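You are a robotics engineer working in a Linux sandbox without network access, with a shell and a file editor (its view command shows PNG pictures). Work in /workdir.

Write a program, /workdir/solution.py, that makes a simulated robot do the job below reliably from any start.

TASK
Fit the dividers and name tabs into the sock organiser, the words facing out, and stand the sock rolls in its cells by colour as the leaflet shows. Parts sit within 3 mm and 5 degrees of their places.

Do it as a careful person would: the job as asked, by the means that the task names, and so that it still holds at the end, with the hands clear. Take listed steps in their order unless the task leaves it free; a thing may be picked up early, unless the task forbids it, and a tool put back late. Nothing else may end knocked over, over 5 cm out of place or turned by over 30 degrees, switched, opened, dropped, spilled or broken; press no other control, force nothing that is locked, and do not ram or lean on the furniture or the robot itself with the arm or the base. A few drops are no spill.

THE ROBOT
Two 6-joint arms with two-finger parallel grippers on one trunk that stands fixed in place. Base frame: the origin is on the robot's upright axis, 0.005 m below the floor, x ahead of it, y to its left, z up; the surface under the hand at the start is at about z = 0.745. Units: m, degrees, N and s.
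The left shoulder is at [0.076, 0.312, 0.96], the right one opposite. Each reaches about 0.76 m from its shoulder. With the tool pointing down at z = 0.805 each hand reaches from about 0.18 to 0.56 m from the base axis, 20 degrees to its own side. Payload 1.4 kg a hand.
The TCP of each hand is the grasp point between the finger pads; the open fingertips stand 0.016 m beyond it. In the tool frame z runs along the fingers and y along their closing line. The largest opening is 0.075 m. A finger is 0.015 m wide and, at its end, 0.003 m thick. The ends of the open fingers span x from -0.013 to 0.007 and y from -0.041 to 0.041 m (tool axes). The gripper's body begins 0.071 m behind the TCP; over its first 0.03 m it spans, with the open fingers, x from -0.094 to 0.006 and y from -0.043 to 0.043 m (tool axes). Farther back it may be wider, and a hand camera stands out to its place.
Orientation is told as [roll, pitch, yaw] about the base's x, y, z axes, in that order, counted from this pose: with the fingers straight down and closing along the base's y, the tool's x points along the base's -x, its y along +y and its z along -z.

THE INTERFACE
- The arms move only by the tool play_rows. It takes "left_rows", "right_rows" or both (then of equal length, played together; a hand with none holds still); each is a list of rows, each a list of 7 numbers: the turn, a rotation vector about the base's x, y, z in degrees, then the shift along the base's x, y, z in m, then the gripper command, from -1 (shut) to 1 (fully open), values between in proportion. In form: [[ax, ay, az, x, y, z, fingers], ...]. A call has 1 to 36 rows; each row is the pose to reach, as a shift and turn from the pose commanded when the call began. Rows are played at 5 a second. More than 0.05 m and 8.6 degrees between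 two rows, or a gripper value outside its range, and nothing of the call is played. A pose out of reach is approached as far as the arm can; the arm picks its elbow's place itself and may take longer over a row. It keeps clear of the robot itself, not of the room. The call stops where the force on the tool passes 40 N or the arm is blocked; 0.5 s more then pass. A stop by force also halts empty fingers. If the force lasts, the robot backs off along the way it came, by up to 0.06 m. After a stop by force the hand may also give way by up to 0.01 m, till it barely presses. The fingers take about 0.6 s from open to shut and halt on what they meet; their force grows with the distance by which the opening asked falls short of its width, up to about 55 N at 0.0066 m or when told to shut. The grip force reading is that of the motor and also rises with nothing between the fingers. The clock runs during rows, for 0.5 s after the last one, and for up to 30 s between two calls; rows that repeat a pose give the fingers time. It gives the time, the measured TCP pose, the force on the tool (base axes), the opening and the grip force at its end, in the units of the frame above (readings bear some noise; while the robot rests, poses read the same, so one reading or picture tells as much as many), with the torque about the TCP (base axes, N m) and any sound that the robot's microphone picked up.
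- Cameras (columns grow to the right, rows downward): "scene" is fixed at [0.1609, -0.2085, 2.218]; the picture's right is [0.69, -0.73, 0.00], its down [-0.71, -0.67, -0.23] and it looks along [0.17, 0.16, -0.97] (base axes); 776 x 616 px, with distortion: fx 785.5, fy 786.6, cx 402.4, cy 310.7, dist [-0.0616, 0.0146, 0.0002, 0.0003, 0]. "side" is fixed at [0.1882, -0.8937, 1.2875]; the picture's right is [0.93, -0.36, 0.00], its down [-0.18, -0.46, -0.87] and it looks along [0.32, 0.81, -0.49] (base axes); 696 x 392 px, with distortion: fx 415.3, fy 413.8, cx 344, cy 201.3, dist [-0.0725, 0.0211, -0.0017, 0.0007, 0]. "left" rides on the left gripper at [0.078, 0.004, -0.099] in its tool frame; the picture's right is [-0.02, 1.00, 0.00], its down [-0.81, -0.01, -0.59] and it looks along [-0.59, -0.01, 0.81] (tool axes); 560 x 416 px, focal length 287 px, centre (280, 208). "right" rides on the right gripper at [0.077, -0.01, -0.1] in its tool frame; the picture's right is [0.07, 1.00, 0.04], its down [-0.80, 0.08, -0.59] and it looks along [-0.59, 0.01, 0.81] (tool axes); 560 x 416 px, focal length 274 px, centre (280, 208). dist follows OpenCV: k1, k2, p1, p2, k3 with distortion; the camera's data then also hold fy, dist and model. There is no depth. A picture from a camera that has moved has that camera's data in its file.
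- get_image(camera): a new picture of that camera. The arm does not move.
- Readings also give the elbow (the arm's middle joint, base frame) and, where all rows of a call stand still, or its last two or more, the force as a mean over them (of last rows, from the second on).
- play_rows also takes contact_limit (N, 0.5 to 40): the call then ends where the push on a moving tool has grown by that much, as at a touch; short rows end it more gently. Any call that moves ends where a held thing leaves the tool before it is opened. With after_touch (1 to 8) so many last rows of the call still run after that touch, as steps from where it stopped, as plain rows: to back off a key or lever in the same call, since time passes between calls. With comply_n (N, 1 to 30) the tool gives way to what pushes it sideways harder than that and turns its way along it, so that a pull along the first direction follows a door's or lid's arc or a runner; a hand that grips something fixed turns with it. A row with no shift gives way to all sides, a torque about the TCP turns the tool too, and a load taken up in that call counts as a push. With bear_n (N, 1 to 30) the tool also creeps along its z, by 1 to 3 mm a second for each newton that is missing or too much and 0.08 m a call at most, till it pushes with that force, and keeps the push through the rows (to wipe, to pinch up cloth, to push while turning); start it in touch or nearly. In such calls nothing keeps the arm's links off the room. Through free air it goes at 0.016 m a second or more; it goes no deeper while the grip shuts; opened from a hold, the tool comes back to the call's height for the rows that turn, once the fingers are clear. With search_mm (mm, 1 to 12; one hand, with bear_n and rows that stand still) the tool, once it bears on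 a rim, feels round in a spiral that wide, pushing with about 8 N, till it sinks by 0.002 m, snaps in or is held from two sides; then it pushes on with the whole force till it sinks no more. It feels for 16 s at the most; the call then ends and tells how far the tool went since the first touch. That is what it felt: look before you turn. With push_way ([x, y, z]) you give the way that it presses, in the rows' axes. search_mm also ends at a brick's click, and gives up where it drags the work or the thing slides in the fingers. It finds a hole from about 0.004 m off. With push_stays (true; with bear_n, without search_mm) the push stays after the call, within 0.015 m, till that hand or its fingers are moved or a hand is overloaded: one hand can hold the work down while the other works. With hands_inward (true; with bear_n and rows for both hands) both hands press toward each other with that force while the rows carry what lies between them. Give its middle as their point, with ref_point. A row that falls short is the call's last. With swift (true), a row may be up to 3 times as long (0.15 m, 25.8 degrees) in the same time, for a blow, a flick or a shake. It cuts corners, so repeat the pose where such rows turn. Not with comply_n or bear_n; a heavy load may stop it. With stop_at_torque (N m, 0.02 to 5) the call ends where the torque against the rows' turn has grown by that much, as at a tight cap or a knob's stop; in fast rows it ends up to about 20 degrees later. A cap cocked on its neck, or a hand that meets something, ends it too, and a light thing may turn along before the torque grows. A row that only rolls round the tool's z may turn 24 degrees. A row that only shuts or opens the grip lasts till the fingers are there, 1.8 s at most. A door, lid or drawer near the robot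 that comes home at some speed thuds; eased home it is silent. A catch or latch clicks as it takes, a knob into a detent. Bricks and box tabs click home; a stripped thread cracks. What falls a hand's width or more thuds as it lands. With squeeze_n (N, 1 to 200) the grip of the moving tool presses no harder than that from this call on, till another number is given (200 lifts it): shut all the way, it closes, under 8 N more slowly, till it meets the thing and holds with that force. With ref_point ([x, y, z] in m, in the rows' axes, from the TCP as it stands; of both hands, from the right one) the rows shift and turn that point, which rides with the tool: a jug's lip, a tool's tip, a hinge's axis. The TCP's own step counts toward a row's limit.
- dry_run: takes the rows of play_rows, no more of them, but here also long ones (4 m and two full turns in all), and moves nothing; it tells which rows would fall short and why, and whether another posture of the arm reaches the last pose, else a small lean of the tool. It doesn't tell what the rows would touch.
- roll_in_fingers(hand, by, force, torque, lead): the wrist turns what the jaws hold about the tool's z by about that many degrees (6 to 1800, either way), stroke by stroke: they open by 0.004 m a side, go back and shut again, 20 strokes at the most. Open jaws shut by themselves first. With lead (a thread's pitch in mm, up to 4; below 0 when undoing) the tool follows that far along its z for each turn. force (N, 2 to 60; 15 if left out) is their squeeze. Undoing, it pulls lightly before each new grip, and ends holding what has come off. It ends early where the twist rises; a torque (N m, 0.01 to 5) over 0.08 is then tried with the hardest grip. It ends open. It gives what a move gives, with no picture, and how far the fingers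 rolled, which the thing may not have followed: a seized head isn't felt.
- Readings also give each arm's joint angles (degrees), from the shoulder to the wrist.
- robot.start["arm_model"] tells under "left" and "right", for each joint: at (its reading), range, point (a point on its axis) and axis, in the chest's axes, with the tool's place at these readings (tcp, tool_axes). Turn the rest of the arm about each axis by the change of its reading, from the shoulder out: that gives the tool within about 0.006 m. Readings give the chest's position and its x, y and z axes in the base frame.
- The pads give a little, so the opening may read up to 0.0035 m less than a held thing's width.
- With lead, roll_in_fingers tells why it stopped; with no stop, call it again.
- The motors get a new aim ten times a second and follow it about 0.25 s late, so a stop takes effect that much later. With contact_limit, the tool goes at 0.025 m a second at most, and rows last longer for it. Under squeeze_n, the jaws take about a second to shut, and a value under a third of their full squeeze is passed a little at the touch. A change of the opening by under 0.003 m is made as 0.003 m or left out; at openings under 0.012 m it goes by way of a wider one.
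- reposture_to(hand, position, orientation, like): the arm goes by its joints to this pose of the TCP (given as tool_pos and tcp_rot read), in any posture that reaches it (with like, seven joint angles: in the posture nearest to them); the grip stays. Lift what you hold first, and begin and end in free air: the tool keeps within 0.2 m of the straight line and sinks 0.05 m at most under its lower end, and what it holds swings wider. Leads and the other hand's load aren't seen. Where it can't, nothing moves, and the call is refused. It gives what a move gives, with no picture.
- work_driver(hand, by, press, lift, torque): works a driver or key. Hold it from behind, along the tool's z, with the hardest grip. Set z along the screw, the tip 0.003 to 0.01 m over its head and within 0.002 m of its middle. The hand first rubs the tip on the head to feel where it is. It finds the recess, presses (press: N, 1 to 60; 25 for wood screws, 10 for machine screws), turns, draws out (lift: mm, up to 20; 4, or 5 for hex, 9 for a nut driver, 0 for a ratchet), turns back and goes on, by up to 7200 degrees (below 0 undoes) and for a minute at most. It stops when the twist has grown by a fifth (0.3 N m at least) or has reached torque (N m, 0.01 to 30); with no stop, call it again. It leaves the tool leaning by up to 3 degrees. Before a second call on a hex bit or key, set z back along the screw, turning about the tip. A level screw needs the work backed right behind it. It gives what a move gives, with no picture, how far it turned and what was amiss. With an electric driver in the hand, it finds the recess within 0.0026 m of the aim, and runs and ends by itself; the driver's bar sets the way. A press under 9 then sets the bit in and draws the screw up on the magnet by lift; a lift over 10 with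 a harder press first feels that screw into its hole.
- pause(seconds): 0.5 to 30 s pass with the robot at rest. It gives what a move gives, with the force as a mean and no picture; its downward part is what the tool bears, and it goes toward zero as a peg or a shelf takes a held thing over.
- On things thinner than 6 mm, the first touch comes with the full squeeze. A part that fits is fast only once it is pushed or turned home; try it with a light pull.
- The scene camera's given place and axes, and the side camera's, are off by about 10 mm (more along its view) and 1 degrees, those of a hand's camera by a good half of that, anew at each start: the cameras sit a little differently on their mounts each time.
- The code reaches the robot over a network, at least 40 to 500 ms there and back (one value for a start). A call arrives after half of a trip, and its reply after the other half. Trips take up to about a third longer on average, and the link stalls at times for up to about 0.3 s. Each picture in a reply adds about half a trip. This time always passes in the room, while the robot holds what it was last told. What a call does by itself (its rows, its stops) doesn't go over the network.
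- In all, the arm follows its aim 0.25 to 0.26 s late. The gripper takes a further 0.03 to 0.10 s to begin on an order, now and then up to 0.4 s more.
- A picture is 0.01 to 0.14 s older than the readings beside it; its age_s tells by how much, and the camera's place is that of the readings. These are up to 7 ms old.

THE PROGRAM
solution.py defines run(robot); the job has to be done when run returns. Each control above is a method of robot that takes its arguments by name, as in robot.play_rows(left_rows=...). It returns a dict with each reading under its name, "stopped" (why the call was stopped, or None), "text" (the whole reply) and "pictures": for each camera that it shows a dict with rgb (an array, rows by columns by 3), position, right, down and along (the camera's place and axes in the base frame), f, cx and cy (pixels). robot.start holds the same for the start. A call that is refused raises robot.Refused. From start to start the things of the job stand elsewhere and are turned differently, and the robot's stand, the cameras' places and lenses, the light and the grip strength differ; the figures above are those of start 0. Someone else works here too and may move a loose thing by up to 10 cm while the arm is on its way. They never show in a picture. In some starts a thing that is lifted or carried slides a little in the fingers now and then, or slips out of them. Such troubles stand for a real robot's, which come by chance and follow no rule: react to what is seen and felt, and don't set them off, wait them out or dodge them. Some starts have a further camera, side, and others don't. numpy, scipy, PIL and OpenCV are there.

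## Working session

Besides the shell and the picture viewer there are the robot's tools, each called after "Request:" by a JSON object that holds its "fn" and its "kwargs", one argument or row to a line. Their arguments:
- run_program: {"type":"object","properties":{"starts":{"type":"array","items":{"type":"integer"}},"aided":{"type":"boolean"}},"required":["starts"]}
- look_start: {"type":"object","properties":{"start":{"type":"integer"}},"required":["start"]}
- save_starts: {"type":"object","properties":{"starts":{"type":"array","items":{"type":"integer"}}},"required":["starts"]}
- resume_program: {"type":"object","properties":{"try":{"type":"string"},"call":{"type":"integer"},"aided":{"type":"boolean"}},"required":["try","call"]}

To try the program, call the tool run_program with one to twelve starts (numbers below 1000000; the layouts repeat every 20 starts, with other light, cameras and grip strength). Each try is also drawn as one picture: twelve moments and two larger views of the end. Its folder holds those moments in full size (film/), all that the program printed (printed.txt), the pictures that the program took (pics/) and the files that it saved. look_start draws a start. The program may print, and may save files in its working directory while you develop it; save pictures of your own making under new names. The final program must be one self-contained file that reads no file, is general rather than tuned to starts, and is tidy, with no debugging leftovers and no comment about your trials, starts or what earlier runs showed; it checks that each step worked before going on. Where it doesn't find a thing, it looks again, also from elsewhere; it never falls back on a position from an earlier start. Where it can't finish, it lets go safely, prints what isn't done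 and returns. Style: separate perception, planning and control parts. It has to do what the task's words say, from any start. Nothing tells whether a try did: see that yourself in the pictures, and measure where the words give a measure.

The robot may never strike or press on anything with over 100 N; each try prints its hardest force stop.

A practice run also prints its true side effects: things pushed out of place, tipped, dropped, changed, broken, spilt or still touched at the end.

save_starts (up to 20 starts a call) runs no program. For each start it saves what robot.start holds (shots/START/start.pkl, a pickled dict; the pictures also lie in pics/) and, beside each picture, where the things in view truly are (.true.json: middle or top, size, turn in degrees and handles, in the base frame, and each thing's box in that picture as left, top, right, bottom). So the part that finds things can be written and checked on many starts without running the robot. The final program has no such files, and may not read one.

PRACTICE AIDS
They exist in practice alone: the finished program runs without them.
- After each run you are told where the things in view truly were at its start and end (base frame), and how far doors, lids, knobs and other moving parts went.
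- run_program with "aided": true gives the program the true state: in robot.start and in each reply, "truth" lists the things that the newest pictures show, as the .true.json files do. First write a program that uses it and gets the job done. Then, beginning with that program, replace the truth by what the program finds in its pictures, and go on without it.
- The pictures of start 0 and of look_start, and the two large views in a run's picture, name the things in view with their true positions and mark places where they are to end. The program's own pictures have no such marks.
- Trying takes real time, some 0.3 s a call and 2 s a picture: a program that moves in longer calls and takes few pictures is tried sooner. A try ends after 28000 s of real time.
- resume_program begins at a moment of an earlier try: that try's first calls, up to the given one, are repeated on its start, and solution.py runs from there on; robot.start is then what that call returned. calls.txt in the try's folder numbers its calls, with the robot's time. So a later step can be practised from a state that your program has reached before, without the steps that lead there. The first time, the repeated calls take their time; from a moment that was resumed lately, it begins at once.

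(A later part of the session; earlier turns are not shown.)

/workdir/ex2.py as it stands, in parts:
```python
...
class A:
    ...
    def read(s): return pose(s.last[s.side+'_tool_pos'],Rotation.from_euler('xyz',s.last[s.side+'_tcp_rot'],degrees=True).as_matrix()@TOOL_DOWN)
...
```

View /workdir/v/a.png

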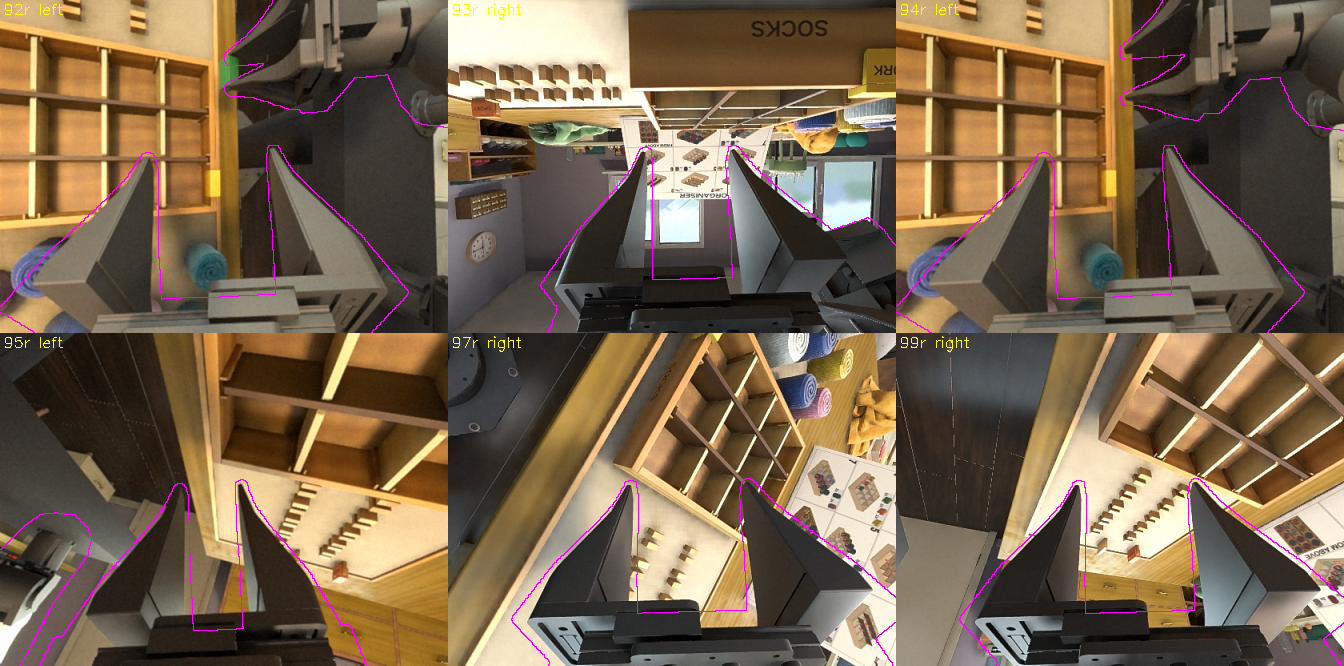

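```bash
cd /workdir && cat > brief.py <<'EOF'
# one line per transfer; plain successful roll/divider transfers are compressed
import sys,re,numpy as np,glob
num=lambda s:np.array(re.findall(r'-?\d+\.?\d*(?:e[-+]\d+)?|inf',s),float)
f1=lambda v:'['+' '.join(f'{x:.0f}' if abs(x)>=10 else f'{x:.1f}' for x in v)+']'
for f in sorted(sum([glob.glob(f'runs/{r}/printed.txt') for r in sys.argv[1:]],[])):
    B=open(f).read().split('\n== ');print('#####',f.split('/')[1],end='');plain=False
    for b in B:
        L=[l.strip() for l in b.split('\n') if l.strip()];ev=[];pl=None;odd=False
        for l in L:
            if l.startswith('plan'): pl=l;n=num(l);ev.append(f"{'L' if 'left hand' in l else 'R'} c{n[0]:.1f} {f1(n[2:5])}>{f1(n[5:8])} o{n[10]:.0f} t{n[12]:.0f}/{n[13]:.0f} d{n[14]:.0f}")
            elif l.startswith('placed'): p=num(l);ev.append(('' if 'True' in l else 'UNSEEN')+f1(p));odd|='False' in l or np.abs(p).max()>4
            elif l.startswith('load') and ('False' in l or np.abs(num(l)[:6]).max()>4): ev.append('slid'+('?' if 'False' in l else '')+f1(num(l)[[0,2,4]]));odd=True
            elif l.startswith(('!!','Setback','Not done','Traceback','File')) or 'Error' in l:
                if 'resync' not in l: ev.append(re.sub(r'\s+',' ',re.sub(r'(\.\d\d)\d+',r'\1',l))[:130]);odd=True
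        ins=[l for l in L if l.startswith('inspect')]
        if pl and not odd and 'tab' not in L[0] and len(ev)==2: print('' if plain else '\n ',L[0].split()[0][:3]+f'{np.linalg.norm(p[:3]):.1f}',end='');plain=True
        elif ev: print('\n ',' '.join(L[0].split()[:3]),'t%.0f'%num(L[0])[-3] if b is not B[0] else '','#%d'%num([l for l in L+['look 0'] if l.startswith('look')][0])[0],'; '.join(ev),end='');plain=False
        if ins: print('\n  inspect',[(l.split()[1],*map(float,num(l)[1:3])) for l in ins if num(l)[2]>.7 or num(l)[1]<.45],end='');plain=False
    print('\n ',[l[:12] for l in L if l.startswith(('Done','cpu'))])
EOF
python3 brief.py 018_start105 018_start106
```

```text
##### 018_start105
  sho0.4 sho0.6
  short divider in t323 #53 R c0.6 [-0.0 -165 22]>[-67 0.0 30] o25 t19/20 d0; slid[-2.4 -5.4 0.8]; !! held up [0.1 8.9] 34.28; [0.4 0.4 0.3 0.1 0.1 0.1]
  lon0.6 lon0.7
  yellow name tab t475 #78 R c7.0 [-4.0 -447 1.0]>[-85 -390 17] o56 t40/50 d6; slid[3.5 -0.3 -15]; slid[-4.9 0.5 12]; [0.8 0.1 -0.1 0.1 0.1 0.0]; Setback: the yellow name tab can't be set down as it now sits in the fingers.
  yellow name tab t556 #86 R c9.2 [-111 -325 7.0]>[-85 -390 17] o56 t35/55 d9; [1.2 -1.1 0.3 -0.1 0.0 -0.1]
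  yellow name tab t556 #90 R c1.3 [-84 -389 18]>[-136 67 44] o35 t20/20 d0; [0.5 -0.3 0.2 0.1 0.1 -0.6]
  orange name tab t636 #97 R c7.2 [77 -351 7.0]>[-136 0.0 44] o42 t30/59 d9; slid[-2.1 -2.4 7.4]; [-1.2 -0.3 0.4 0.0 0.0 0.4]
  green name tab t687 #104 R c6.8 [-146 -394 10]>[-110 -325 7.0] o56 t14/0 d0; [-0.5 0.1 0.2 -0.0 -0.3 -0.0]
  green name tab t744 #111 R c2.8 [-111 -325 7.0]>[-136 -67 44] o56 t35/55 d9; slid[-4.2 5.0 5.3]; [0.2 0.3 0.2 -0.1 0.1 -0.9]
  blu0.9 blu1.4 yel1.1 yel1.2 red2.2 red0.9 red2.2 red0.9 whi1.5
  white sock roll t1301 #181 L c3.0 [197 418 26]>[-100 0.0 39] o70 t55/55 d0; [-1.0 -0.6 7.6 5.8 -7.2 -1.3]
  white sock roll t1354 #188 R c1.9 [-102 -1.0 47]>[-100 0.0 39] o70 t9/0 d0; !! held up [0.6 7.2] 7.22; !! held up [1.2 7.2] 7.15; !! held up [0.8 7.7] 7.68; slid[11 -4.1 -9.0]; [-0.4 0.2 -0.1 -0.0 0.0 0.0]
  tea1.8
  teal sock roll t1524 #208 R c2.0 [-107 160 31]>[100 -67 39] o70 t44/45 d0; slid[-1.5 -4.5 1.6]; [-1.7 -1.1 -0.2 0.1 0.0 0.1]
  tea1.6 pin0.6
  pink sock roll t1687 #227 L c3.0 [194 279 29]>[-100 -67 39] o70 t49/55 d0; Setback: the pink sock roll has shifted.
  pink sock roll t1694 #228 L c4.0 [182 277 28]>[-100 -67 39] o70 t46/50 d0; Setback: the pink sock roll has shifted.
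  pink sock roll t1702 #229 L c5.6 [184 279 28]>[-100 -67 39] o70 t45/45 d0; Setback: the pink sock roll has shifted.
  pin2.3 pin1.5
  inspect [('teal', 0.61, 1.06)]
  tea0.7
  inspect []
  ['Done: the di', 'cpu 313.1651']
##### 018_start106
  look 0 left  #0 !! gone short divider [ -34. -292. 23.]
  sho0.6 sho0.3 sho1.3
  long divider in t421 #81 R c0.9 [-0.0 -291 22]>[0.0 34 30] o25 t29/29 d0; slid[-1.2 -1.8 4.1]; [0.0 0.5 0.1 -0.3 -0.0 0.1]
  lon1.3
  yellow name tab t503 #96 R c11.6 [33 -418 12]>[-110 -325 7.0] o56 t27/15 d0; slid[5.8 -9.1 -3.4]; [-1.0 0.1 -7.3 3.4 0.1 0.2]
  yellow name tab t558 #104 R c7.0 [-111 -332 7.0]>[0.0 -390 17] o56 t36/50 d6; [0.1 0.5 0.5 0.1 0.0 0.2]
  yellow name tab t604 #109 R c1.2 [1.0 -390 18]>[-136 67 44] o35 t10/9 d0; [-2.1 0.1 0.3 -0.1 0.1 -1.4]
  yellow name tab t648 #116 L c1.1 [-135 69 44]>[-136 67 44] o35 t9/9 d0; [1.4 0.1 0.3 -0.0 0.0 0.0]
  orange name tab t729 #124 R c1.2 [85 -390 18]>[-136 0.0 44] o35 t1/0 d0; slid[-0.4 1.9 -4.6]; [-1.2 -0.2 0.3 -0.1 0.1 -0.7]
  green name tab t743 #131 R c6.7 [-124 -409 8.0]>[85 -390 17] o50 t38/39 d6; slid[-0.4 2.0 4.2]; [-1.2 0.8 0.4 -0.0 0.1 -0.2]
  green name tab t803 #139 R c1.2 [86 -389 18]>[-136 -67 44] o35 t0/0 d0; [0.6 0.1 1.7 -1.2 -4.2 -1.1]
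  green name tab t855 #146 R c1.2 [-135 -68 45]>[-136 -67 44] o35 t4/0 d0; !! gone orange name tab [-136. 1. 44.]; Setback: something near the green name tab is no longer where it was.
  green name tab t918 #151 L c1.2 [-135 -67 45]>[-136 -67 44] o35 t14/9 d0; slid[0.1 -1.6 -5.7]; [0.3 -0.4 0.3 -0.0 0.1 -0.4]
  blue sock roll t955 #158 L c2.0 [58 254 31]>[100 67 39] o70 t34/34 d0; slid[-1.5 -4.2 2.6]; [-0.4 1.0 0.2 0.1 0.1 0.1]
  blue sock roll t1010 #165 L c1.7 [-107 320 32]>[34 67 39] o70 t0/0 d0; !! held up [ 0.3 14.9] 14.91; Setback: the fingers met something on their way down to the blue sock roll.
  blu2.9 blu1.4 yel1.1 yel1.2 red2.0 red1.2 whi0.8 whi1.0 tea1.9 tea1.5 pin0.9
  pink sock roll t1557 #246 L c2.0 [105 170 31]>[-100 -67 39] o70 t1/0 d0; [0.6 -0.3 -0.1 0.1 -0.1 0.1]; Not done: the short divider in the far grooves.
  inspect [('short', 0.61, 5.36), ('teal', 0.43, 0.56)]
  ['cpu 345.2355']
```

```bash
cd /workdir && ls && wc -l src/* && cat build.py full.py ed.py && cat src/a_geom.py src/b_kin.py
```

```text
ba.py
brief.py
build.py
dev.py
e1.py
e2.py
e3.py
e4.py
e5.py
e6.py
e7.py
e8.py
ed.py
ex1.py
ex2.py
ex3.py
ex4.py
ex5.py
ex6.py
ex7.py
ex7b.py
ex8.py
ex9.py
ex_base.py
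full.py
kin0.py
lg.sh
lib0.py
lib1.py
mem.py
mk7.py
par.sh
pics
runs
shots
show.py
sol.py
solution.py
src
start0
t1.py
t10.py
t11.py
t12.py
t13.py
t14.py
t15.py
t16.py
t17.py
t18.py
t19.py
t2.py
t20.py
t21.py
t22.py
t23.py
t24.py
t24b.py
t25.py
t26.py
t27.py
t28.py
t29.py
t3.py
t30.py
t31.py
t32.py
t33.py
t34.py
t35.py
t36.py
t37.py
t38.py
t39.py
t4.py
t40.py
t41.py
t42.py
t43.py
t5.py
t6.py
t7.py
t8.py
t9.py
v
zoom.py
   113 src/a_geom.py
    64 src/b_kin.py
   150 src/c_shape.py
   109 src/d_models.py
   295 src/e_fit.py
   195 src/f_find.py
   102 src/g_calib.py
   204 src/h_space.py
   198 src/i_plan.py
    89 src/j_goal.py
   153 src/k_arm.py
   163 src/l_crew.py
    82 src/l_scout.py
   202 src/m_move.py
   128 src/n_job.py
  2247 total
import glob,sys,re
src=''.join(open(f).read() for f in sorted(glob.glob('src/*.py')))
dev=open('dev.py').read()
open('sol.py','w').write(src+dev)
if len(sys.argv)>1:
    if sys.argv[1]=='final':
        out=re.sub(r'(?m)^\s*(log|keep)\(.*\n','',src).rstrip()+'\n'
    else: out=src+dev+''.join('\n\n'+open(f).read() for f in sys.argv[1:] if f!='dev')
    open('solution.py','w').write(out)
_run=run
def run(robot):
    try: _run(robot)
    except Exception:
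        import traceback;print(traceback.format_exc())
    finally:
        for e in KEPT: e['picture']['rgb']=cv2.imencode('.png',e['picture']['rgb'])[1]
        pickle.dump(KEPT,open('log.pkl','wb'));print('cpu',time.process_time(),'\n'*3000)
def sub(f,a,b,n=1):
    s=open('src/'+f).read();assert a in s,(f,a);open('src/'+f,'w').write(s.replace(a,b) if n==0 else s.replace(a,b,n))
def cut(f,a,b,new):
    s=open('src/'+f).read();i=s.index(a);j=s.index(b,i+1) if b else len(s);open('src/'+f,'w').write(s[:i]+new+s[j:])
import contextlib
import functools
import itertools
from dataclasses import dataclass

import cv2
import numpy as np
from scipy import ndimage
from scipy.optimize import linear_sum_assignment
from scipy.sparse.csgraph import dijkstra
from scipy.spatial import ConvexHull, cKDTree
from scipy.spatial.transform import Rotation

# =============================================================================
# Geometry: poses are 4 x 4 matrices, lengths are metres, angles are radians
# =============================================================================

MM = 0.001
DEG = np.pi / 180
X, Y, Z = np.eye(3)
TOOL_DOWN = np.diag([-1.0, 1.0, -1.0])


def rot(vector):
    """Rotation matrix (or matrices) of a rotation vector."""
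    return Rotation.from_rotvec(np.array(vector, float).reshape(-1, 3)).as_matrix().reshape(np.shape(vector) + (3,))


def rotvec(matrix):
    return Rotation.from_matrix(np.array(matrix).reshape(-1, 3, 3)).as_rotvec().reshape(np.shape(matrix)[:-1])


def unit(v):
    return v / np.maximum(np.linalg.norm(v, axis=-1, keepdims=True), 1e-12)


def pose(position=(0, 0, 0), rotation=None):
    rotation = np.eye(3) if rotation is None else np.asarray(rotation)
    position = np.asarray(position, float)
    out = np.zeros(np.broadcast_shapes(position.shape[:-1], rotation.shape[:-2]) + (4, 4))
    out[..., :3, :3], out[..., :3, 3], out[..., 3, 3] = rotation, position, 1
    return out


def inv(t):
    back = np.swapaxes(t[..., :3, :3], -1, -2)
    return pose(-(back @ t[..., :3, 3:])[..., 0], back)


def apply(t, points):
    return np.asarray(points) @ t[:3, :3].T + t[:3, 3]


def carried(poses, points):
    """The points as each of many poses places them."""
    return points @ np.swapaxes(poses[..., :3, :3], -1, -2) + poses[..., None, :3, 3]


def shifted(t, by):
    return pose(t[..., :3, 3] + by, t[..., :3, :3])


def nudged(t, step):
    """The pose after a small shift and turn, both in its own axes."""
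    return t @ pose(step[..., :3], rot(step[..., 3:]))


def between(a, b):
    """The step that nudges pose a to pose b."""
    d = inv(a) @ b
    return np.concatenate([d[..., :3, 3], rotvec(d[..., :3, :3])], axis=-1)


def gap(a, b):
    """Distance and angle between two poses."""
    d = between(a, b)
    return np.linalg.norm(d[..., :3], axis=-1), np.linalg.norm(d[..., 3:], axis=-1)


def blend(a, b, fractions):
    """Poses on the straight way from a to b."""
    return nudged(a, np.asarray(fractions, float)[..., None] * between(a, b))


def heading(t):
    return np.arctan2(t[..., 1, 0], t[..., 0, 0])


def level(x, y, z, yaw):
    return pose((x, y, z), rot(Z * yaw))


def directions(count):
    """Unit vectors spread evenly over the sphere."""
    z, around = 1 - (2 * np.arange(count) + 1) / count, np.arange(count) * np.pi * (3 - np.sqrt(5))
    return np.c_[np.sqrt(1 - z * z) * np.cos(around), np.sqrt(1 - z * z) * np.sin(around), z]


def turn_onto(a, b):
    """The least rotation that brings direction a to direction b."""
    axis = np.cross(a, b) + 1e-9 * X
    return rot(unit(axis) * np.arctan2(np.linalg.norm(axis, axis=-1), np.sum(a * b, axis=-1))[..., None])


def spun(turns, step, span=360):
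    """The rotations, each turned about the vertical in steps of so many degrees."""
    return (rot(np.arange(0, span, step)[:, None, None] * DEG * Z) @ turns).reshape(-1, 3, 3)


def lattice(xs, ys, zs):
    return np.stack(np.meshgrid(xs, ys, zs, indexing="ij"), axis=-1).reshape(-1, 3)


class Kinematics:
    """One arm's chain. Its joints are counted: swing, shoulder, elbow, wrist pitch, wrist lean, roll."""

    READ = [0, 1, 3, 4, 5, 6]
    SQUARE = np.radians([0, 0, 90, 90, 90, 0])
    AXES = np.array([Z, Y, Y, Y, X, Z])

    def __init__(self, start, side):
        model = start["arm_model"][side]
        chest = pose(start["chest position"], np.array(start["chest axes"]).T)
        points, axes = np.array(model["point"])[self.READ], unit(np.array(model["axis"])[self.READ])
        moved, joints, signs = chest, [], []
        for point, axis, nominal, turn in zip(points, axes, self.AXES, self.SQUARE - np.radians(model["at"])[self.READ]):
            joints.append(apply(moved, point))
            signs.append(np.sign(moved[:3, :3] @ axis @ nominal))
            moved = moved @ pose(point, rot(axis * turn)) @ pose(-point)
        self.signs = np.array(signs)
        self.limits = np.sort((np.radians(model["range"])[self.READ] - self.SQUARE[:, None]) * self.signs[:, None])
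        joints = np.array(joints + [apply(moved, model["tcp"])])
        joints[:, 1] = joints[0, 1]
        joints[4, 0], joints[5, 2] = joints[5, 0], joints[4, 2]
        self.foot = joints[0]
        self.links = np.diff(joints, axis=0)

    def from_reading(self, degrees):
        return (np.radians(degrees)[self.READ] - self.SQUARE) * self.signs

    def frames(self, q):
        """The frame after each joint, then the tool's; q may be a stack of joint vectors."""
        q = np.asarray(q)
        out, t = [], pose(self.foot)
        for j in range(6):
            t = t @ pose(rotation=rot(q[..., j, None] * self.AXES[j]))
            out.append(t)
            t = t @ pose(self.links[j])
        return out + [t @ pose(rotation=TOOL_DOWN)]

    def forward(self, q):
        return self.frames(q)[-1]

    def inverse(self, tool):
        """Elbow-up joints for tool poses, and whether the arm is long enough."""
        turn = tool[..., :3, :3] @ TOOL_DOWN
        wrist = tool[..., :3, 3] - turn @ self.links[5] - self.foot
        swing = np.arctan2(wrist[..., 1], wrist[..., 0])
        m = rot(-swing[..., None] * Z) @ turn
        pitch = np.arctan2(m[..., 0, 2], m[..., 2, 2])
        lean = -np.arcsin(np.clip(m[..., 1, 2], -1, 1))
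        roll = np.arctan2(m[..., 1, 0], m[..., 1, 1])
        first, upper, fore, drop = (link[2] + 1j * link[0] for link in self.links[:4])
        span = wrist[..., 2] + 1j * np.hypot(wrist[..., 0], wrist[..., 1]) - first - drop * np.exp(1j * pitch)
        cosine = (abs(span) ** 2 - abs(upper) ** 2 - abs(fore) ** 2) / (2 * abs(upper) * abs(fore))
        bend = np.arccos(np.clip(cosine, -1, 1))
        elbow = bend - np.angle(fore / upper)
        shoulder = np.angle(span / (upper + fore * np.exp(1j * elbow)))
        q = np.stack([swing, shoulder, elbow, pitch - shoulder - elbow, lean, roll], axis=-1)
        return q, cosine < 1

    def room(self, q):
        """The angle left to the nearest joint limit, or (counted at a third) to full stretch."""
        to_limit = np.minimum(q - self.limits[:, 0], self.limits[:, 1] - q).min(axis=-1)
        return np.minimum(to_limit, (q[..., 2] + np.arctan2(self.links[2, 0], self.links[2, 2])) / 3)
```

```bash
cd /workdir && cat src/c_shape.py src/d_models.py
```

```text
def block(xs, ys, zs):
    """Corners of a box, from its bounds in millimetres."""
    return np.array(list(itertools.product(xs, ys, zs)), float) * MM


def prism(outline, axis, bounds):
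    """Corners of a flat outline drawn out along an axis, from millimetres."""
    return np.array([np.insert(np.array(p, float), axis, b) for p in outline for b in bounds]) * MM


class Shape:
    """A rigid body made of convex pieces, with points sampled along its sharp edges unless it is only a rough likeness."""

    SPACING = 1.0 * MM
    OUTLOOKS = directions(500)
    WOBBLE = 0.0

    def __init__(self, pieces, rough=False):
        self.pieces = pieces
        hulls = [ConvexHull(p) for p in pieces]
        self.planes = [np.unique(h.equations.round(6), axis=0) for h in hulls]
        self.bounds = np.array([(p.min(axis=0), p.max(axis=0)) for p in pieces])
        self.corners = np.concatenate(pieces)
        self.radius = np.linalg.norm(self.corners, axis=1).max()
        self.faces = np.concatenate([h.points[h.simplices] for h in hulls])
        self.points = self.tangents = np.zeros((0, 3))
        if not rough:
            self._sample_edges([line for h in hulls for line in self._creases(h)])

    @staticmethod
    def _creases(hull):
        for i, neighbours in enumerate(hull.neighbors):
            for j in neighbours:
                if j > i and hull.equations[i, :3] @ hull.equations[j, :3] < 0.95:
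                    yield hull.points[np.intersect1d(hull.simplices[i], hull.simplices[j])]

    def _sample_edges(self, lines):
        points, tangents = [], []
        for a, b in lines:
            n = round(np.linalg.norm(b - a) / self.SPACING)
            if n >= 2:
                points.append(a + (np.arange(n)[:, None] + 0.5) / n * (b - a))
                tangents.append(np.tile(unit(b - a), (n, 1)))
        points, tangents = np.concatenate(points), np.concatenate(tangents)
        u = unit(np.cross(tangents, (0.37, 0.59, 0.72)))
        v = np.cross(tangents, u)
        around = np.array([self.distance(points + 0.15 * MM * (np.cos(a) * u + np.sin(a) * v), MM) < 0
                           for a in np.arange(16) * np.pi / 8 + 0.1]).sum(axis=0)
        sharp = (around != 8) & (around != 16)
        self.points, self.tangents = points[sharp], tangents[sharp]

    def edges(self, eye):
        """The points and tangents of the edges that an eye could see."""
        return self.points, self.tangents

    @functools.cache
    def skin(self, spacing):
        """Points that cover the surface."""
        points = []
        for a, b, c in self.faces:
            n = int(max(np.linalg.norm([b - a, c - b, a - c], axis=1)) / spacing * 2) + 2
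            i, j = np.triu_indices(n)
            points.append(a + (i[:, None] * (c - b) + j[:, None] * (b - a)) / (n - 1))
        points = np.concatenate([self.corners, self.points] + points)
        tree, free = cKDTree(points), np.ones(len(points), bool)
        for k in range(len(points)):
            if free[k]:
                free[tree.query_ball_point(points[k], 0.8 * spacing)] = False
                free[k] = True
        return points[free]

    def core(self):
        """Points within the body."""
        rng = np.random.default_rng(0)
        return np.concatenate([rng.dirichlet(np.full(len(piece), 2 / len(piece)), 100) @ piece for piece in self.pieces])

    @functools.cache
    def aspect(self, index, count=48):
        """A few edge points, their tangents and as many surface points, as seen from one of the usual directions."""
        toward = self.OUTLOOKS[index]
        skin = self.skin(0.003)
        skin = skin[~self.hides(toward, skin)]
        skin = skin[np.random.default_rng(0).permutation(len(skin))[np.arange(count) % len(skin)]] * 0.85
        points, tangents = self.edges(toward)
        seen = np.flatnonzero(~self.hides(toward, points))
        run = np.cumsum(np.linalg.norm(np.cross(tangents[seen], toward), axis=1))
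        pick = seen[np.searchsorted(run, (np.arange(count) + 0.5) / count * run[-1])]
        return np.array([points[pick], tangents[pick], skin])

    def distance(self, points, limit):
        """How far points lie outside the body (negative inside), told up to a limit."""
        out = np.full(len(points), limit)
        near = np.flatnonzero(np.all((points > self.bounds[:, 0].min(axis=0) - limit)
                                     & (points < self.bounds[:, 1].max(axis=0) + limit), axis=1))
        close = points[near]
        for planes, (low, high) in zip(self.planes, self.bounds) if len(near) else ():
            hit = near[np.all((close > low - limit) & (close < high + limit), axis=1)]
            if len(hit):
                out[hit] = np.minimum(out[hit], (points[hit] @ planes[:, :3].T + planes[:, 3]).max(axis=1))
        return out

    def travel(self, a, b):
        """How far the body's farthest corner goes from one pose to another."""
        return np.linalg.norm(apply(a, self.corners) - apply(b, self.corners), axis=1).max()

    def hides(self, eye, points):
        """Which points the body hides from an eye."""
        rays = points - eye
        reach = 1 - 0.6 * MM / np.linalg.norm(rays, axis=1)
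        hidden = np.zeros(len(points), bool)
        for planes in self.planes:
            rate = planes[:, :3] @ rays.T
            rate[rate == 0] = 1e-12
            at = -(planes[:, :3] @ eye + planes[:, 3] + 0.02 * MM)[:, None] / rate
            enter = np.where(rate < 0, at, 0).max(axis=0)
            hidden |= enter < np.minimum(np.where(rate > 0, at, 1).min(axis=0), reach)
        return hidden


class Drum(Shape):
    """A cylinder about z with chamfered ends and a slightly uneven outline, from millimetres."""

    WOBBLE = 1.0 * MM

    def __init__(self, radius, height, end_radius, side_height):
        angles = np.arange(32) * np.pi / 16
        rings = [(r, s * h / 2) for r, h in ((radius, side_height), (end_radius, height)) for s in (-1, 1)]
        super().__init__([np.array([(r * np.cos(a), r * np.sin(a), z) for r, z in rings for a in angles]) * MM])
        self.side = lattice([radius], [0], np.arange(-side_height / 2, side_height / 2)) * MM

    def edges(self, eye):
        aside = np.arccos(min(self.side[0, 0] / max(np.hypot(eye[0], eye[1]), MM), 1))
        lines = [self.side @ rot(Z * (np.arctan2(eye[1], eye[0]) + s * aside)).T for s in (-1, 1)]
        return np.concatenate([self.points] + lines), np.concatenate([self.tangents, np.tile(Z, (2 * len(self.side), 1))])


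@dataclass(eq=False)
class Thing:
    kind: str
    shape: Shape
    pose: np.ndarray
    colour: str = ""
    found: bool = True
    tint: complex = 0j

    def __str__(self):
        return f"{self.colour} {self.kind}".strip()


TABLE = -6 * MM
PITCH = 67.0
ROW_GAPS = (-PITCH, 0.0, PITCH)
COLUMN_GAPS = (-PITCH / 2, PITCH / 2)
RACKS = (-165, -207, -249, -291, -333)
POSTS = ((-85, -390), (0, -390), (85, -390))


def tray_shape():
    pieces = [block((-158.4, 158.4), (-423.5, 423.5), (-5, 0))]
    for s in (-1, 1):
        pieces += [block((s * 158.4, s * 165), (-430, 430), (-5, 4.6)), block((-158.4, 158.4), (s * 423.5, s * 430), (-5, 4.6))]
        pieces += [block((x - 9.8, x + 9.8), (y + s * 3.7, y + s * 11.7), (0, 15.8)) for y in RACKS for x in (-40, 40)]
    return Shape(pieces + [block((x - 3.9, x + 3.9), (y - 19.7, y + 19.7), (0, 25.7)) for x, y in POSTS])


def organiser_shape():
    pieces = [block((-131.5, 131.5), (-98, 98), (0, 8))]
    for s in (-1, 1):
        pieces += [block((s * 131.5, s * 139.5), (-106, 106), (0, 52)), block((-131.5, 131.5), (s * 98, s * 106), (0, 52))]
        for k in (-1, 1):
            rib = [(k * 3, 8), (k * 7, 8), (k * 7, 51), (k * 5.7, 51), (k * 3, 45)]
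            pieces += [prism([(x + a, z) for a, z in rib], 1, (s * 93.2, s * 98)) for x in ROW_GAPS]
            pieces += [prism([(y + a, z) for a, z in rib], 0, (s * 126.7, s * 131.5)) for y in COLUMN_GAPS]
    return Shape(pieces)


def divider_shape(length, notches, opening):
    """A board along x whose notches open upward (1) or downward (-1)."""
    def panel(a, b, way):
        outline = [(a, 0), (b, 0), (b, 19.5), (b - 2.5, 22), (a + 2.5, 22), (a, 19.5)]
        return prism([(x, z * way) for x, z in outline], 1, (-2.5, 2.5))

    ends = [-length / 2] + [x + s * 3 for x in notches for s in (-1, 1)] + [length / 2]
    return Shape([panel(ends[0], ends[-1], -opening)] + [panel(a, b, opening) for a, b in zip(ends[::2], ends[1::2])])


def tab_shape():
    """A clip along x whose longer leg, with the word, is on the side of -y."""
    def leg(side, end):
        outline = [(4.5, 8.3), (7.3, 8.3), (7.3, end), (6.8, end), (4.5, end + 3)]
        return prism([(side * y, z) for y, z in outline], 0, (-18, 18))

    return Shape([block((-18, 18), (-7.3, 7.3), (8.3, 14)), leg(-1, -14), leg(1, -6)])


TRAY = tray_shape()
ORGANISER = organiser_shape()
SHORT_DIVIDER = divider_shape(193, COLUMN_GAPS, 1)
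LONG_DIVIDER = divider_shape(260, ROW_GAPS, -1)
TAB = tab_shape()
ROLL = Drum(25, 62, 20, 53)


def covers(thing, point, margin=0.0):
    """Whether a point lies within a thing's bounds, as seen from above."""
    return np.all(np.abs(apply(inv(thing.pose), point))[:2] < thing.shape.corners.max(axis=0)[:2] + margin)


def spiral_marks():
    """Points on a roll's ends, and the way that its winding runs there."""
    turns = rot(np.arange(40)[:, None] * np.pi / 20 * Z)
    points = carried(pose(rotation=turns), lattice([6, 9, 12, 15], [0], [-31, 31]) * MM).reshape(-1, 3)
    return points, unit(np.cross(Z, points))


def letter_marks(side, heights):
    """Points on one of a tab's faces, and the way that the upright strokes of a word would run there."""
    points = lattice(np.arange(-12, 13), [side * 7.3], heights) * MM
    return points, np.tile(Z, (len(points), 1))


SPIRAL = spiral_marks()
BLANK = tuple(map(np.concatenate, zip(letter_marks(-1, np.arange(6, 11)), letter_marks(1, np.arange(-3, 11)))))


def finger_shape(side):
    """A finger in the tool's axes with its pad at y = 0."""
    sections = [(16, -4, 6.5, 2.8), (1, -19, 7.5, 4.3), (-9, -27.5, 7.5, 6), (-24, -41.5, 8, 11), (-40, -63, 8, 18),
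                (-51, -93, 9, 22), (-71, -94, 10, 26)]
    rings = np.array([[(x, side * y, z) for x in (back, front) for y in (0, thick)] for z, back, front, thick in sections])
    return Shape([np.concatenate(pair) * MM for pair in zip(rings, rings[1:])], rough=True)


WIDEST = 0.075
FINGERS = {side: finger_shape(side) for side in (-1, 1)}
PALM = Shape([block((-94, 10), (-46, 46), (-95, -71)), block((-95, -70), (-18, 18), (-132, -95)),
              Drum(31, 110, 28, 104).corners[::4] + (-0.044, 0, -0.15)], rough=True)
LENS = Shape([block((-13, 13), (-13, 13), (-24, 2))], rough=True)
SHELF = Shape([block((-100, 163), (-425, 425), (825, 893))], rough=True)


def hand_parts(tool, opening):
    return [Thing("finger", FINGERS[s], tool @ pose(Y * s * opening / 2)) for s in (-1, 1)] + [Thing("palm", PALM, tool)]


def arm_parts(frames, camera):
    """Rough bodies of an arm's links and of its camera, from the frames of its joints."""
    def limb(a, b, radius):
        ball = unit(np.array([p for p in itertools.product((-1, 0, 1), repeat=3) if any(p)])) * radius
        return np.concatenate([a + ball, b + ball])

    at = [f[:3, 3] for f in frames]
    limbs = [limb(at[0] - 0.05 * Z, at[1], 0.05), limb(at[1], at[2], 0.05), limb(at[2], apply(frames[2], (0.06, 0, 0.06)), 0.05),
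             limb(apply(frames[2], (0.06, 0, 0.06)), at[3], 0.042), limb(at[3], apply(frames[3], (0.07, 0, -0.074)), 0.048),
             limb(apply(frames[6], (-0.03, 0, -0.13)), camera[:3, 3], 0.007)]
    return [Thing("arm", Shape(limbs, rough=True), pose()), Thing("camera", LENS, camera)]
```

```bash
cd /workdir && cat src/e_fit.py
```

```text
class View:
    """One picture, with its camera's lens and pose and the parts of the robot that may stand in its way."""

    DIRECTIONS = 12

    def __init__(self, picture):
        self.rgb = np.ascontiguousarray(picture["rgb"], dtype=np.uint8)
        self.size = np.array(self.rgb.shape[1::-1])
        self.focal = np.array([picture["f"], picture.get("fy", picture["f"])], float)
        self.centre = np.array([picture["cx"], picture["cy"]]) - 0.5
        self.dist = np.array(picture.get("dist", np.zeros(5)), float)
        axes = np.array([picture["right"], picture["down"], picture["along"]]).T
        self.told = pose(picture["position"], rot(rotvec(axes)))
        self.pose = self.told
        self.blocked = np.zeros(self.rgb.shape[:2], np.uint8)
        self.tones = cv2.GaussianBlur(np.sqrt(self.rgb.astype(np.float32) + 20) * 24, (0, 0), 0.7)
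        steps = np.linalg.norm(self.tones[::3, 2:] - self.tones[::3, :-2], axis=2) / 2
        self.grain = max(float(np.median(steps)), 0.6)

    def pixels(self, local):
        """Picture places of points given in the camera's axes."""
        depth = np.maximum(local[..., 2], 0.01)
        x, y = local[..., 0] / depth, local[..., 1] / depth
        if self.dist.any():
            k1, k2, p1, p2, k3 = self.dist
            r = np.minimum(x * x + y * y, 2.0)
            scale = 1 + r * (k1 + r * (k2 + r * k3))
            x, y = (x * scale + 2 * p1 * x * y + p2 * (r + 2 * x * x),
                    y * scale + 2 * p2 * x * y + p1 * (r + 2 * y * y))
        return np.stack([x, y], axis=-1) * self.focal + self.centre

    def project(self, points):
        return self.pixels(apply(inv(self.pose), points))

    def onto(self, pixels, height):
        """Where the rays through pixels meet a level plane."""
        lens = np.array([[self.focal[0], 0, self.centre[0]], [0, self.focal[1], self.centre[1]], [0, 0, 1]])
        flat = cv2.undistortPoints(np.array(pixels, float).reshape(-1, 1, 2), lens, self.dist)[:, 0]
        rays = np.c_[flat, np.ones(len(flat))] @ self.pose[:3, :3].T
        return self.pose[:3, 3] + rays * ((height - self.pose[2, 3]) / np.minimum(rays[:, 2], -1e-3))[:, None]

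    def shows(self, pixels, border=3):
        inside = np.all((pixels >= border) & (pixels <= self.size - 1 - border), axis=-1)
        at = np.clip(np.rint(pixels), 0, self.size - 1).astype(int)
        return inside & (self.blocked[at[..., 1], at[..., 0]] == 0)

    def sample(self, image, pixels):
        flat = pixels.reshape(len(pixels), -1, 2).astype(np.float32)
        values = cv2.remap(image, flat, None, cv2.INTER_LINEAR, borderMode=cv2.BORDER_REPLICATE)
        return values.reshape(pixels.shape[:-1] + image.shape[2:])

    def silhouette(self, things, grow=0):
        mask = np.zeros(self.rgb.shape[:2], np.uint8)
        for thing in things:
            for piece in thing.shape.pieces:
                local = apply(inv(self.pose) @ thing.pose, piece)
                if local[:, 2].max() > 0.02:
                    corners = np.rint(np.clip(self.pixels(local), -4000, 4000) * 8).astype(np.int32)
                    cv2.fillConvexPoly(mask, cv2.convexHull(corners), 1, shift=3)
        return cv2.dilate(mask, disc(grow)) if grow else mask

    @classmethod
    def bins(cls, along):
        return np.rint(np.arctan2(along[..., 0], -along[..., 1]) / np.pi * cls.DIRECTIONS).astype(int) % cls.DIRECTIONS

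    def oddness(self):
        """How much (0 to 1) each pixel's colour, whatever its brightness, differs from its surroundings."""
        ratio = np.log((cv2.GaussianBlur(self.rgb, (0, 0), 0.7) + np.float32(12)) / (cv2.medianBlur(self.rgb, 75) + np.float32(12)))
        return np.tanh(ratio.std(axis=2) / 0.115)

    def edge_maps(self):
        """For each direction of a normal, every pixel's distance to the nearest such edge."""
        smooth = cv2.GaussianBlur(self.tones, (0, 0), 0.7)
        gx, gy = (cv2.Sobel(smooth, cv2.CV_32F, *order) / 8 for order in ((1, 0), (0, 1)))
        xx, xy, yy = (gx * gx).sum(axis=2), (gx * gy).sum(axis=2), (gy * gy).sum(axis=2)
        angle, strength = np.arctan2(2 * xy, xx - yy) / 2, np.sqrt(xx + yy) / self.grain * 50
        edges = cv2.Canny((strength * np.cos(angle)).astype(np.int16), (strength * np.sin(angle)).astype(np.int16),
                          90, 170, L2gradient=True) > 0
        bins = np.rint(angle / np.pi * self.DIRECTIONS * 2).astype(np.int16)
        return np.array([cv2.distanceTransform((~edges | ((bins - 2 * k + 2) % (2 * self.DIRECTIONS) > 4)).astype(np.uint8),
                                               cv2.DIST_L2, 3) for k in range(self.DIRECTIONS)])


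def disc(radius):
    return cv2.getStructuringElement(cv2.MORPH_ELLIPSE, (2 * radius + 1, 2 * radius + 1))


class Sighting:
    """The edges of one thing that one view should show, and the picture's edges found beside them."""

    def __init__(self, view, thing, others, spacing=3.0, marks=None):
        self.view, self.thing = view, thing
        eye = apply(inv(thing.pose), view.pose[:3, 3])
        self.points, self.tangents = marks or thing.shape.edges(eye)
        self.wobble = thing.shape.WOBBLE * view.focal[0] / max(np.linalg.norm(eye), 0.1)
        local, pixels, along = self.seen_from(inv(view.pose) @ thing.pose)
        thinned = np.arange(len(local)) * 0.618034 % 1 < np.linalg.norm(along, axis=1) / spacing
        index = np.flatnonzero(view.shows(pixels) & (local[:, 2] > 0.03) & thinned)
        for other in dict.fromkeys([thing, *others]):
            if len(index):
                extent = view.project(apply(other.pose, other.shape.corners))
                behind = np.all((pixels[index] > extent.min(axis=0) - 2) & (pixels[index] < extent.max(axis=0) + 2), axis=1)
                if behind.any():
                    back = inv(other.pose)
                    behind[behind] = other.shape.hides(apply(back, view.pose[:3, 3]),
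                                                       apply(back @ thing.pose, self.points[index[behind]]))
                    index = index[~behind]
        self.points, self.tangents = self.points[index], self.tangents[index]

    def __len__(self):
        return len(self.points)

    def seen_from(self, relative, every=1):
        """Camera points, pixels and the edges' run in the picture, for one or many poses of the thing in the camera."""
        turn = np.swapaxes(relative[..., :3, :3], -1, -2)
        local = self.points[::every] @ turn + relative[..., None, :3, 3]
        pixels = self.view.pixels(local)
        return local, pixels, self.view.pixels(local + self.tangents[::every] @ turn * Shape.SPACING) - pixels

    def agreement(self, relative, blur, most=160):
        """How well (0 to 1) the edges lie on like edges of the picture, for each of many poses."""
        _, pixels, along = self.seen_from(relative, len(self) // most + 1)
        at = np.clip(np.rint(pixels), 0, self.view.size - 1).astype(int)
        near = 1 / (1 + (self.view.edge_maps[View.bins(along), at[..., 1], at[..., 0]] / blur) ** 2)
        return np.where(self.view.shows(pixels), near, 0.3).mean(axis=-1)

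    def measure(self, radius):
        """Finds the strongest steps of colour across each edge point."""
        view = self.view
        _, self.origins, along = self.seen_from(inv(view.pose) @ self.thing.pose)
        along = unit(along)
        self.normals = along[:, ::-1] * (1, -1)
        offsets = np.arange(-radius - 1.5, radius + 1.6, 0.5)
        line = self.origins[:, None] + offsets[:, None] * self.normals[:, None]
        profile = sum(view.sample(view.tones, line + k * along[:, None]) for k in (-1.3, 0, 1.3)) / 3
        step = np.linalg.norm(profile[:, 3:] - profile[:, :-3], axis=2) / 1.5 / view.grain
        before, here, after = step[:, :-2], step[:, 1:-1], step[:, 2:]
        peaks = np.where((here >= before) & (here > after) & (here > 1.6), here, 0)
        places = offsets[2:-3] + 0.25 + 0.25 * (before - after) / np.minimum(before - 2 * here + after, -1e-6)
        best = np.argsort(-peaks, axis=1)[:, :3]
        self.offsets = np.take_along_axis(places, best, axis=1)
        strength = np.take_along_axis(peaks, best, axis=1)
        self.quality = strength ** 2 / (strength ** 2 + 16)

    def residuals(self, spread):
        """Pixel misses, their weights, and how they change with the camera's pose and with the thing's."""
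        relative = inv(self.view.pose) @ self.thing.pose
        local = apply(relative, self.points)
        misses = ((self.view.pixels(local) - self.origins) * self.normals).sum(axis=1)[:, None] - self.offsets
        weights = self.quality / (1 + (misses / spread) ** 2) ** 2
        pick = np.arange(len(self)), weights.argmax(axis=1)
        across = self.normals * self.view.focal / local[:, 2:]
        pull = np.c_[across, -(across * local[:, :2]).sum(axis=1) / local[:, 2]]
        own = pull @ relative[:3, :3]
        return misses[pick], weights[pick], -np.c_[pull, np.cross(local, pull)], np.c_[own, np.cross(self.points, own)]


def spread(x, y, z, about_x, about_y, about_z):
    """A pose's covariance in its own axes, from deviations in millimetres and degrees."""
    return np.diag(np.square([x * MM, y * MM, z * MM, about_x * DEG, about_y * DEG, about_z * DEG]))


def carried_over(covariance, t):
    """From one pose's covariance, that of a second pose which is fixed at t in the first."""
    turn, lever = t[:3, :3].T, np.cross(t[:3, 3], np.eye(3))
    change = np.block([[turn, turn @ lever], [0 * turn, turn]])
    return change @ covariance @ change.T


@dataclass
class Fit:
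    CLUTTER = 0.35

    covariance: dict
    matches: dict

    def _weights(self, subject):
        return np.concatenate([[0.0]] + [w for pair, w in self.matches.items() if subject is None or subject in pair])

    def expected(self, subject=None):
        return len(self._weights(subject))

    def support(self, subject=None):
        """The share of the expected edge points that were found, and their number."""
        return self._weights(subject).mean(), self._weights(subject).sum()

    def merit(self, subject=None):
        """How many more edge points were found than clutter would give."""
        return (self._weights(subject) - self.CLUTTER).sum()


def refine(priors, pairs, scenery, radii=(4, 2, 1.5), spacing=3.0):
    """Moves the views and things in priors ({subject: (mean pose, covariance)}) till the edges of the pairs fit."""
    slots = {subject: slice(6 * k, 6 * k + 6) for k, subject in enumerate(priors)}
    size = 6 * len(slots)
    for radius in radii:
        sightings = [s for s in (Sighting(view, thing, scenery, spacing) for view, thing in pairs) if len(s)]
        for s in sightings:
            s.measure(round(2 * np.hypot(radius, s.wobble)) / 2)
        for width in np.array([1, 0.8, 0.6, 0.5, 0.5]) * radius + 0.25:
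            normal, slope, matches = np.zeros((size, size)), np.zeros(size), {}
            for subject, (mean, covariance) in priors.items():
                weight = np.linalg.inv(covariance)
                normal[slots[subject], slots[subject]] = weight
                slope[slots[subject]] = weight @ between(mean, subject.pose)
            for s in sightings:
                misses, weights, *changes = s.residuals(np.hypot(width, s.wobble))
                matches[s.view, s.thing] = weights
                jacobian = np.zeros((len(s), size))
                for subject, change in zip((s.view, s.thing), changes):
                    if subject in slots:
                        jacobian[:, slots[subject]] = change
                weighted = jacobian.T * weights / (width ** 2 + s.wobble ** 2)
                normal += weighted @ jacobian
                slope += weighted @ misses
            step = -np.linalg.solve(normal, slope)
            for subject, slot in slots.items():
                subject.pose = nudged(subject.pose, step[slot])
    covariance = np.linalg.inv(normal)
    return Fit({subject: covariance[slot, slot] for subject, slot in slots.items()}, matches)


def search(subject, guesses, jitter, sightings, blurs, keep=4):
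    """The few best of many guessed poses of a view or thing, improved by shaking them ever less."""
    rng = np.random.default_rng(len(guesses))
    root = np.linalg.cholesky(jitter)
    sightings = [s for s in sightings if len(s)]
    total = sum(map(len, sightings))

    def score(poses, blur):
        return sum((len(s) * s.agreement(inv(poses) @ s.thing.pose if s.view is subject else inv(s.view.pose) @ poses,
                                         blur, 1 + 200 * len(s) // total) for s in sightings), np.zeros(poses.shape[:-2]))

    scores = np.concatenate([score(guesses[k:k + 1000], blurs[0]) for k in range(0, len(guesses), 1000)])
    best = guesses[np.argsort(-scores)[:10 * keep]]
    for blur, count in zip(blurs, np.geomspace(8 * keep, keep, len(blurs)).round().astype(int)):
        for _ in range(2):
            steps = rng.normal(size=(len(best), 24, 6)) @ root.T * blur / blurs[0]
            steps[:, 0] = 0
            brood = nudged(best[:, None], steps)
            scores = score(brood, blur)
            best = brood[np.arange(len(best)), scores.argmax(axis=1)]
        best = best[np.argsort(-scores.max(axis=1))[:count]]
    return best


class Chart:
    """A view's evidence for unknown things, laid out on a level plane, where sliding a shape over the table is a mere shift.

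    Its layers tell the nearness of unexplained edges for each direction, and lastly how oddly coloured each spot is.
    """

    CELL, HEIGHT = 1.5 * MM, 0.02
    CORNER, CELLS = np.array([-0.4, -0.8]), np.array([620, 1070])

    def __init__(self, view, known):
        self.view, self.eye = view, view.pose[:3, 3]
        spots = lattice(*(a + np.arange(n) * self.CELL for a, n in zip(self.CORNER, self.CELLS)), [self.HEIGHT])
        local = apply(inv(view.pose), spots).reshape(*self.CELLS, 3)
        pixels = view.pixels(local)
        shown, miss = view.shows(pixels), np.maximum(2 * MM * view.focal[0] / np.maximum(local[..., 2], 0.1), 1.2).astype(np.float32)
        layers = [1 / (1 + (view.sample(edges, pixels) / miss) ** 2) for edges in self._unexplained(known)]
        layers = [near - 0.7 * (cv2.blur(near, (27, 27)) - 0.2) for near in layers] + [view.sample(view.oddness, pixels)]
        self.layers = np.array([np.where(shown, cv2.convertScaleAbs(np.maximum(layer, 0), alpha=255), np.uint8(90)) for layer in layers])

    def _unexplained(self, known):
        explained = np.zeros(self.view.edge_maps.shape, np.uint8)
        for thing in known:
            _, pixels, along = Sighting(self.view, thing, known, 1).seen_from(inv(self.view.pose) @ thing.pose)
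            columns, rows = np.rint(pixels).astype(int).T
            explained[(View.bins(along) + np.arange(-1, 2)[:, None]) % View.DIRECTIONS, rows, columns] = 3
        return np.maximum(self.view.edge_maps, [cv2.dilate(layer, disc(2)) for layer in explained])

    def _address(self, points):
        rays = points - self.eye
        spots = self.eye[:2] + rays[..., :2] * (self.HEIGHT - self.eye[2]) / np.minimum(rays[..., 2:], -MM)
        return (np.rint(np.clip((spots - self.CORNER) / self.CELL, 0, self.CELLS - 1)) @ (self.CELLS[1], 1)).astype(np.int32)

    def sweep(self, shape, turns, places, colourful=False):
        """How well a shape fits, for each of many rotations (rows) at each of many nearby places (columns)."""
        centre = places.mean(axis=0)
        aspects = np.array([shape.aspect(int(index)) for index in ((self.eye - centre) @ turns @ Shape.OUTLOOKS.T).argmax(axis=1)])
        points, tangents, skin = np.moveaxis(aspects @ np.swapaxes(turns, 1, 2)[:, None], 1, 0)
        layers = View.bins(self.view.project(centre + points + tangents * MM) - self.view.project(centre + points))
        probes = self._address(centre + points) + (layers * self.layers[0].size).astype(np.int32)
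        if colourful:
            probes = np.hstack([probes, self._address(centre + skin[:, ::3]) + View.DIRECTIONS * self.layers[0].size])
        shifts, which = np.unique(self._address(places) - self._address(centre), return_inverse=True)
        sums = [self.layers.take(some[..., None] + shifts, mode="clip").sum(axis=1, dtype=np.uint16)
                for some in np.array_split(probes, len(probes) * len(shifts) // 20000 + 1)]
        return np.concatenate(sums)[:, which] / np.float32(255 * probes.shape[1])
```

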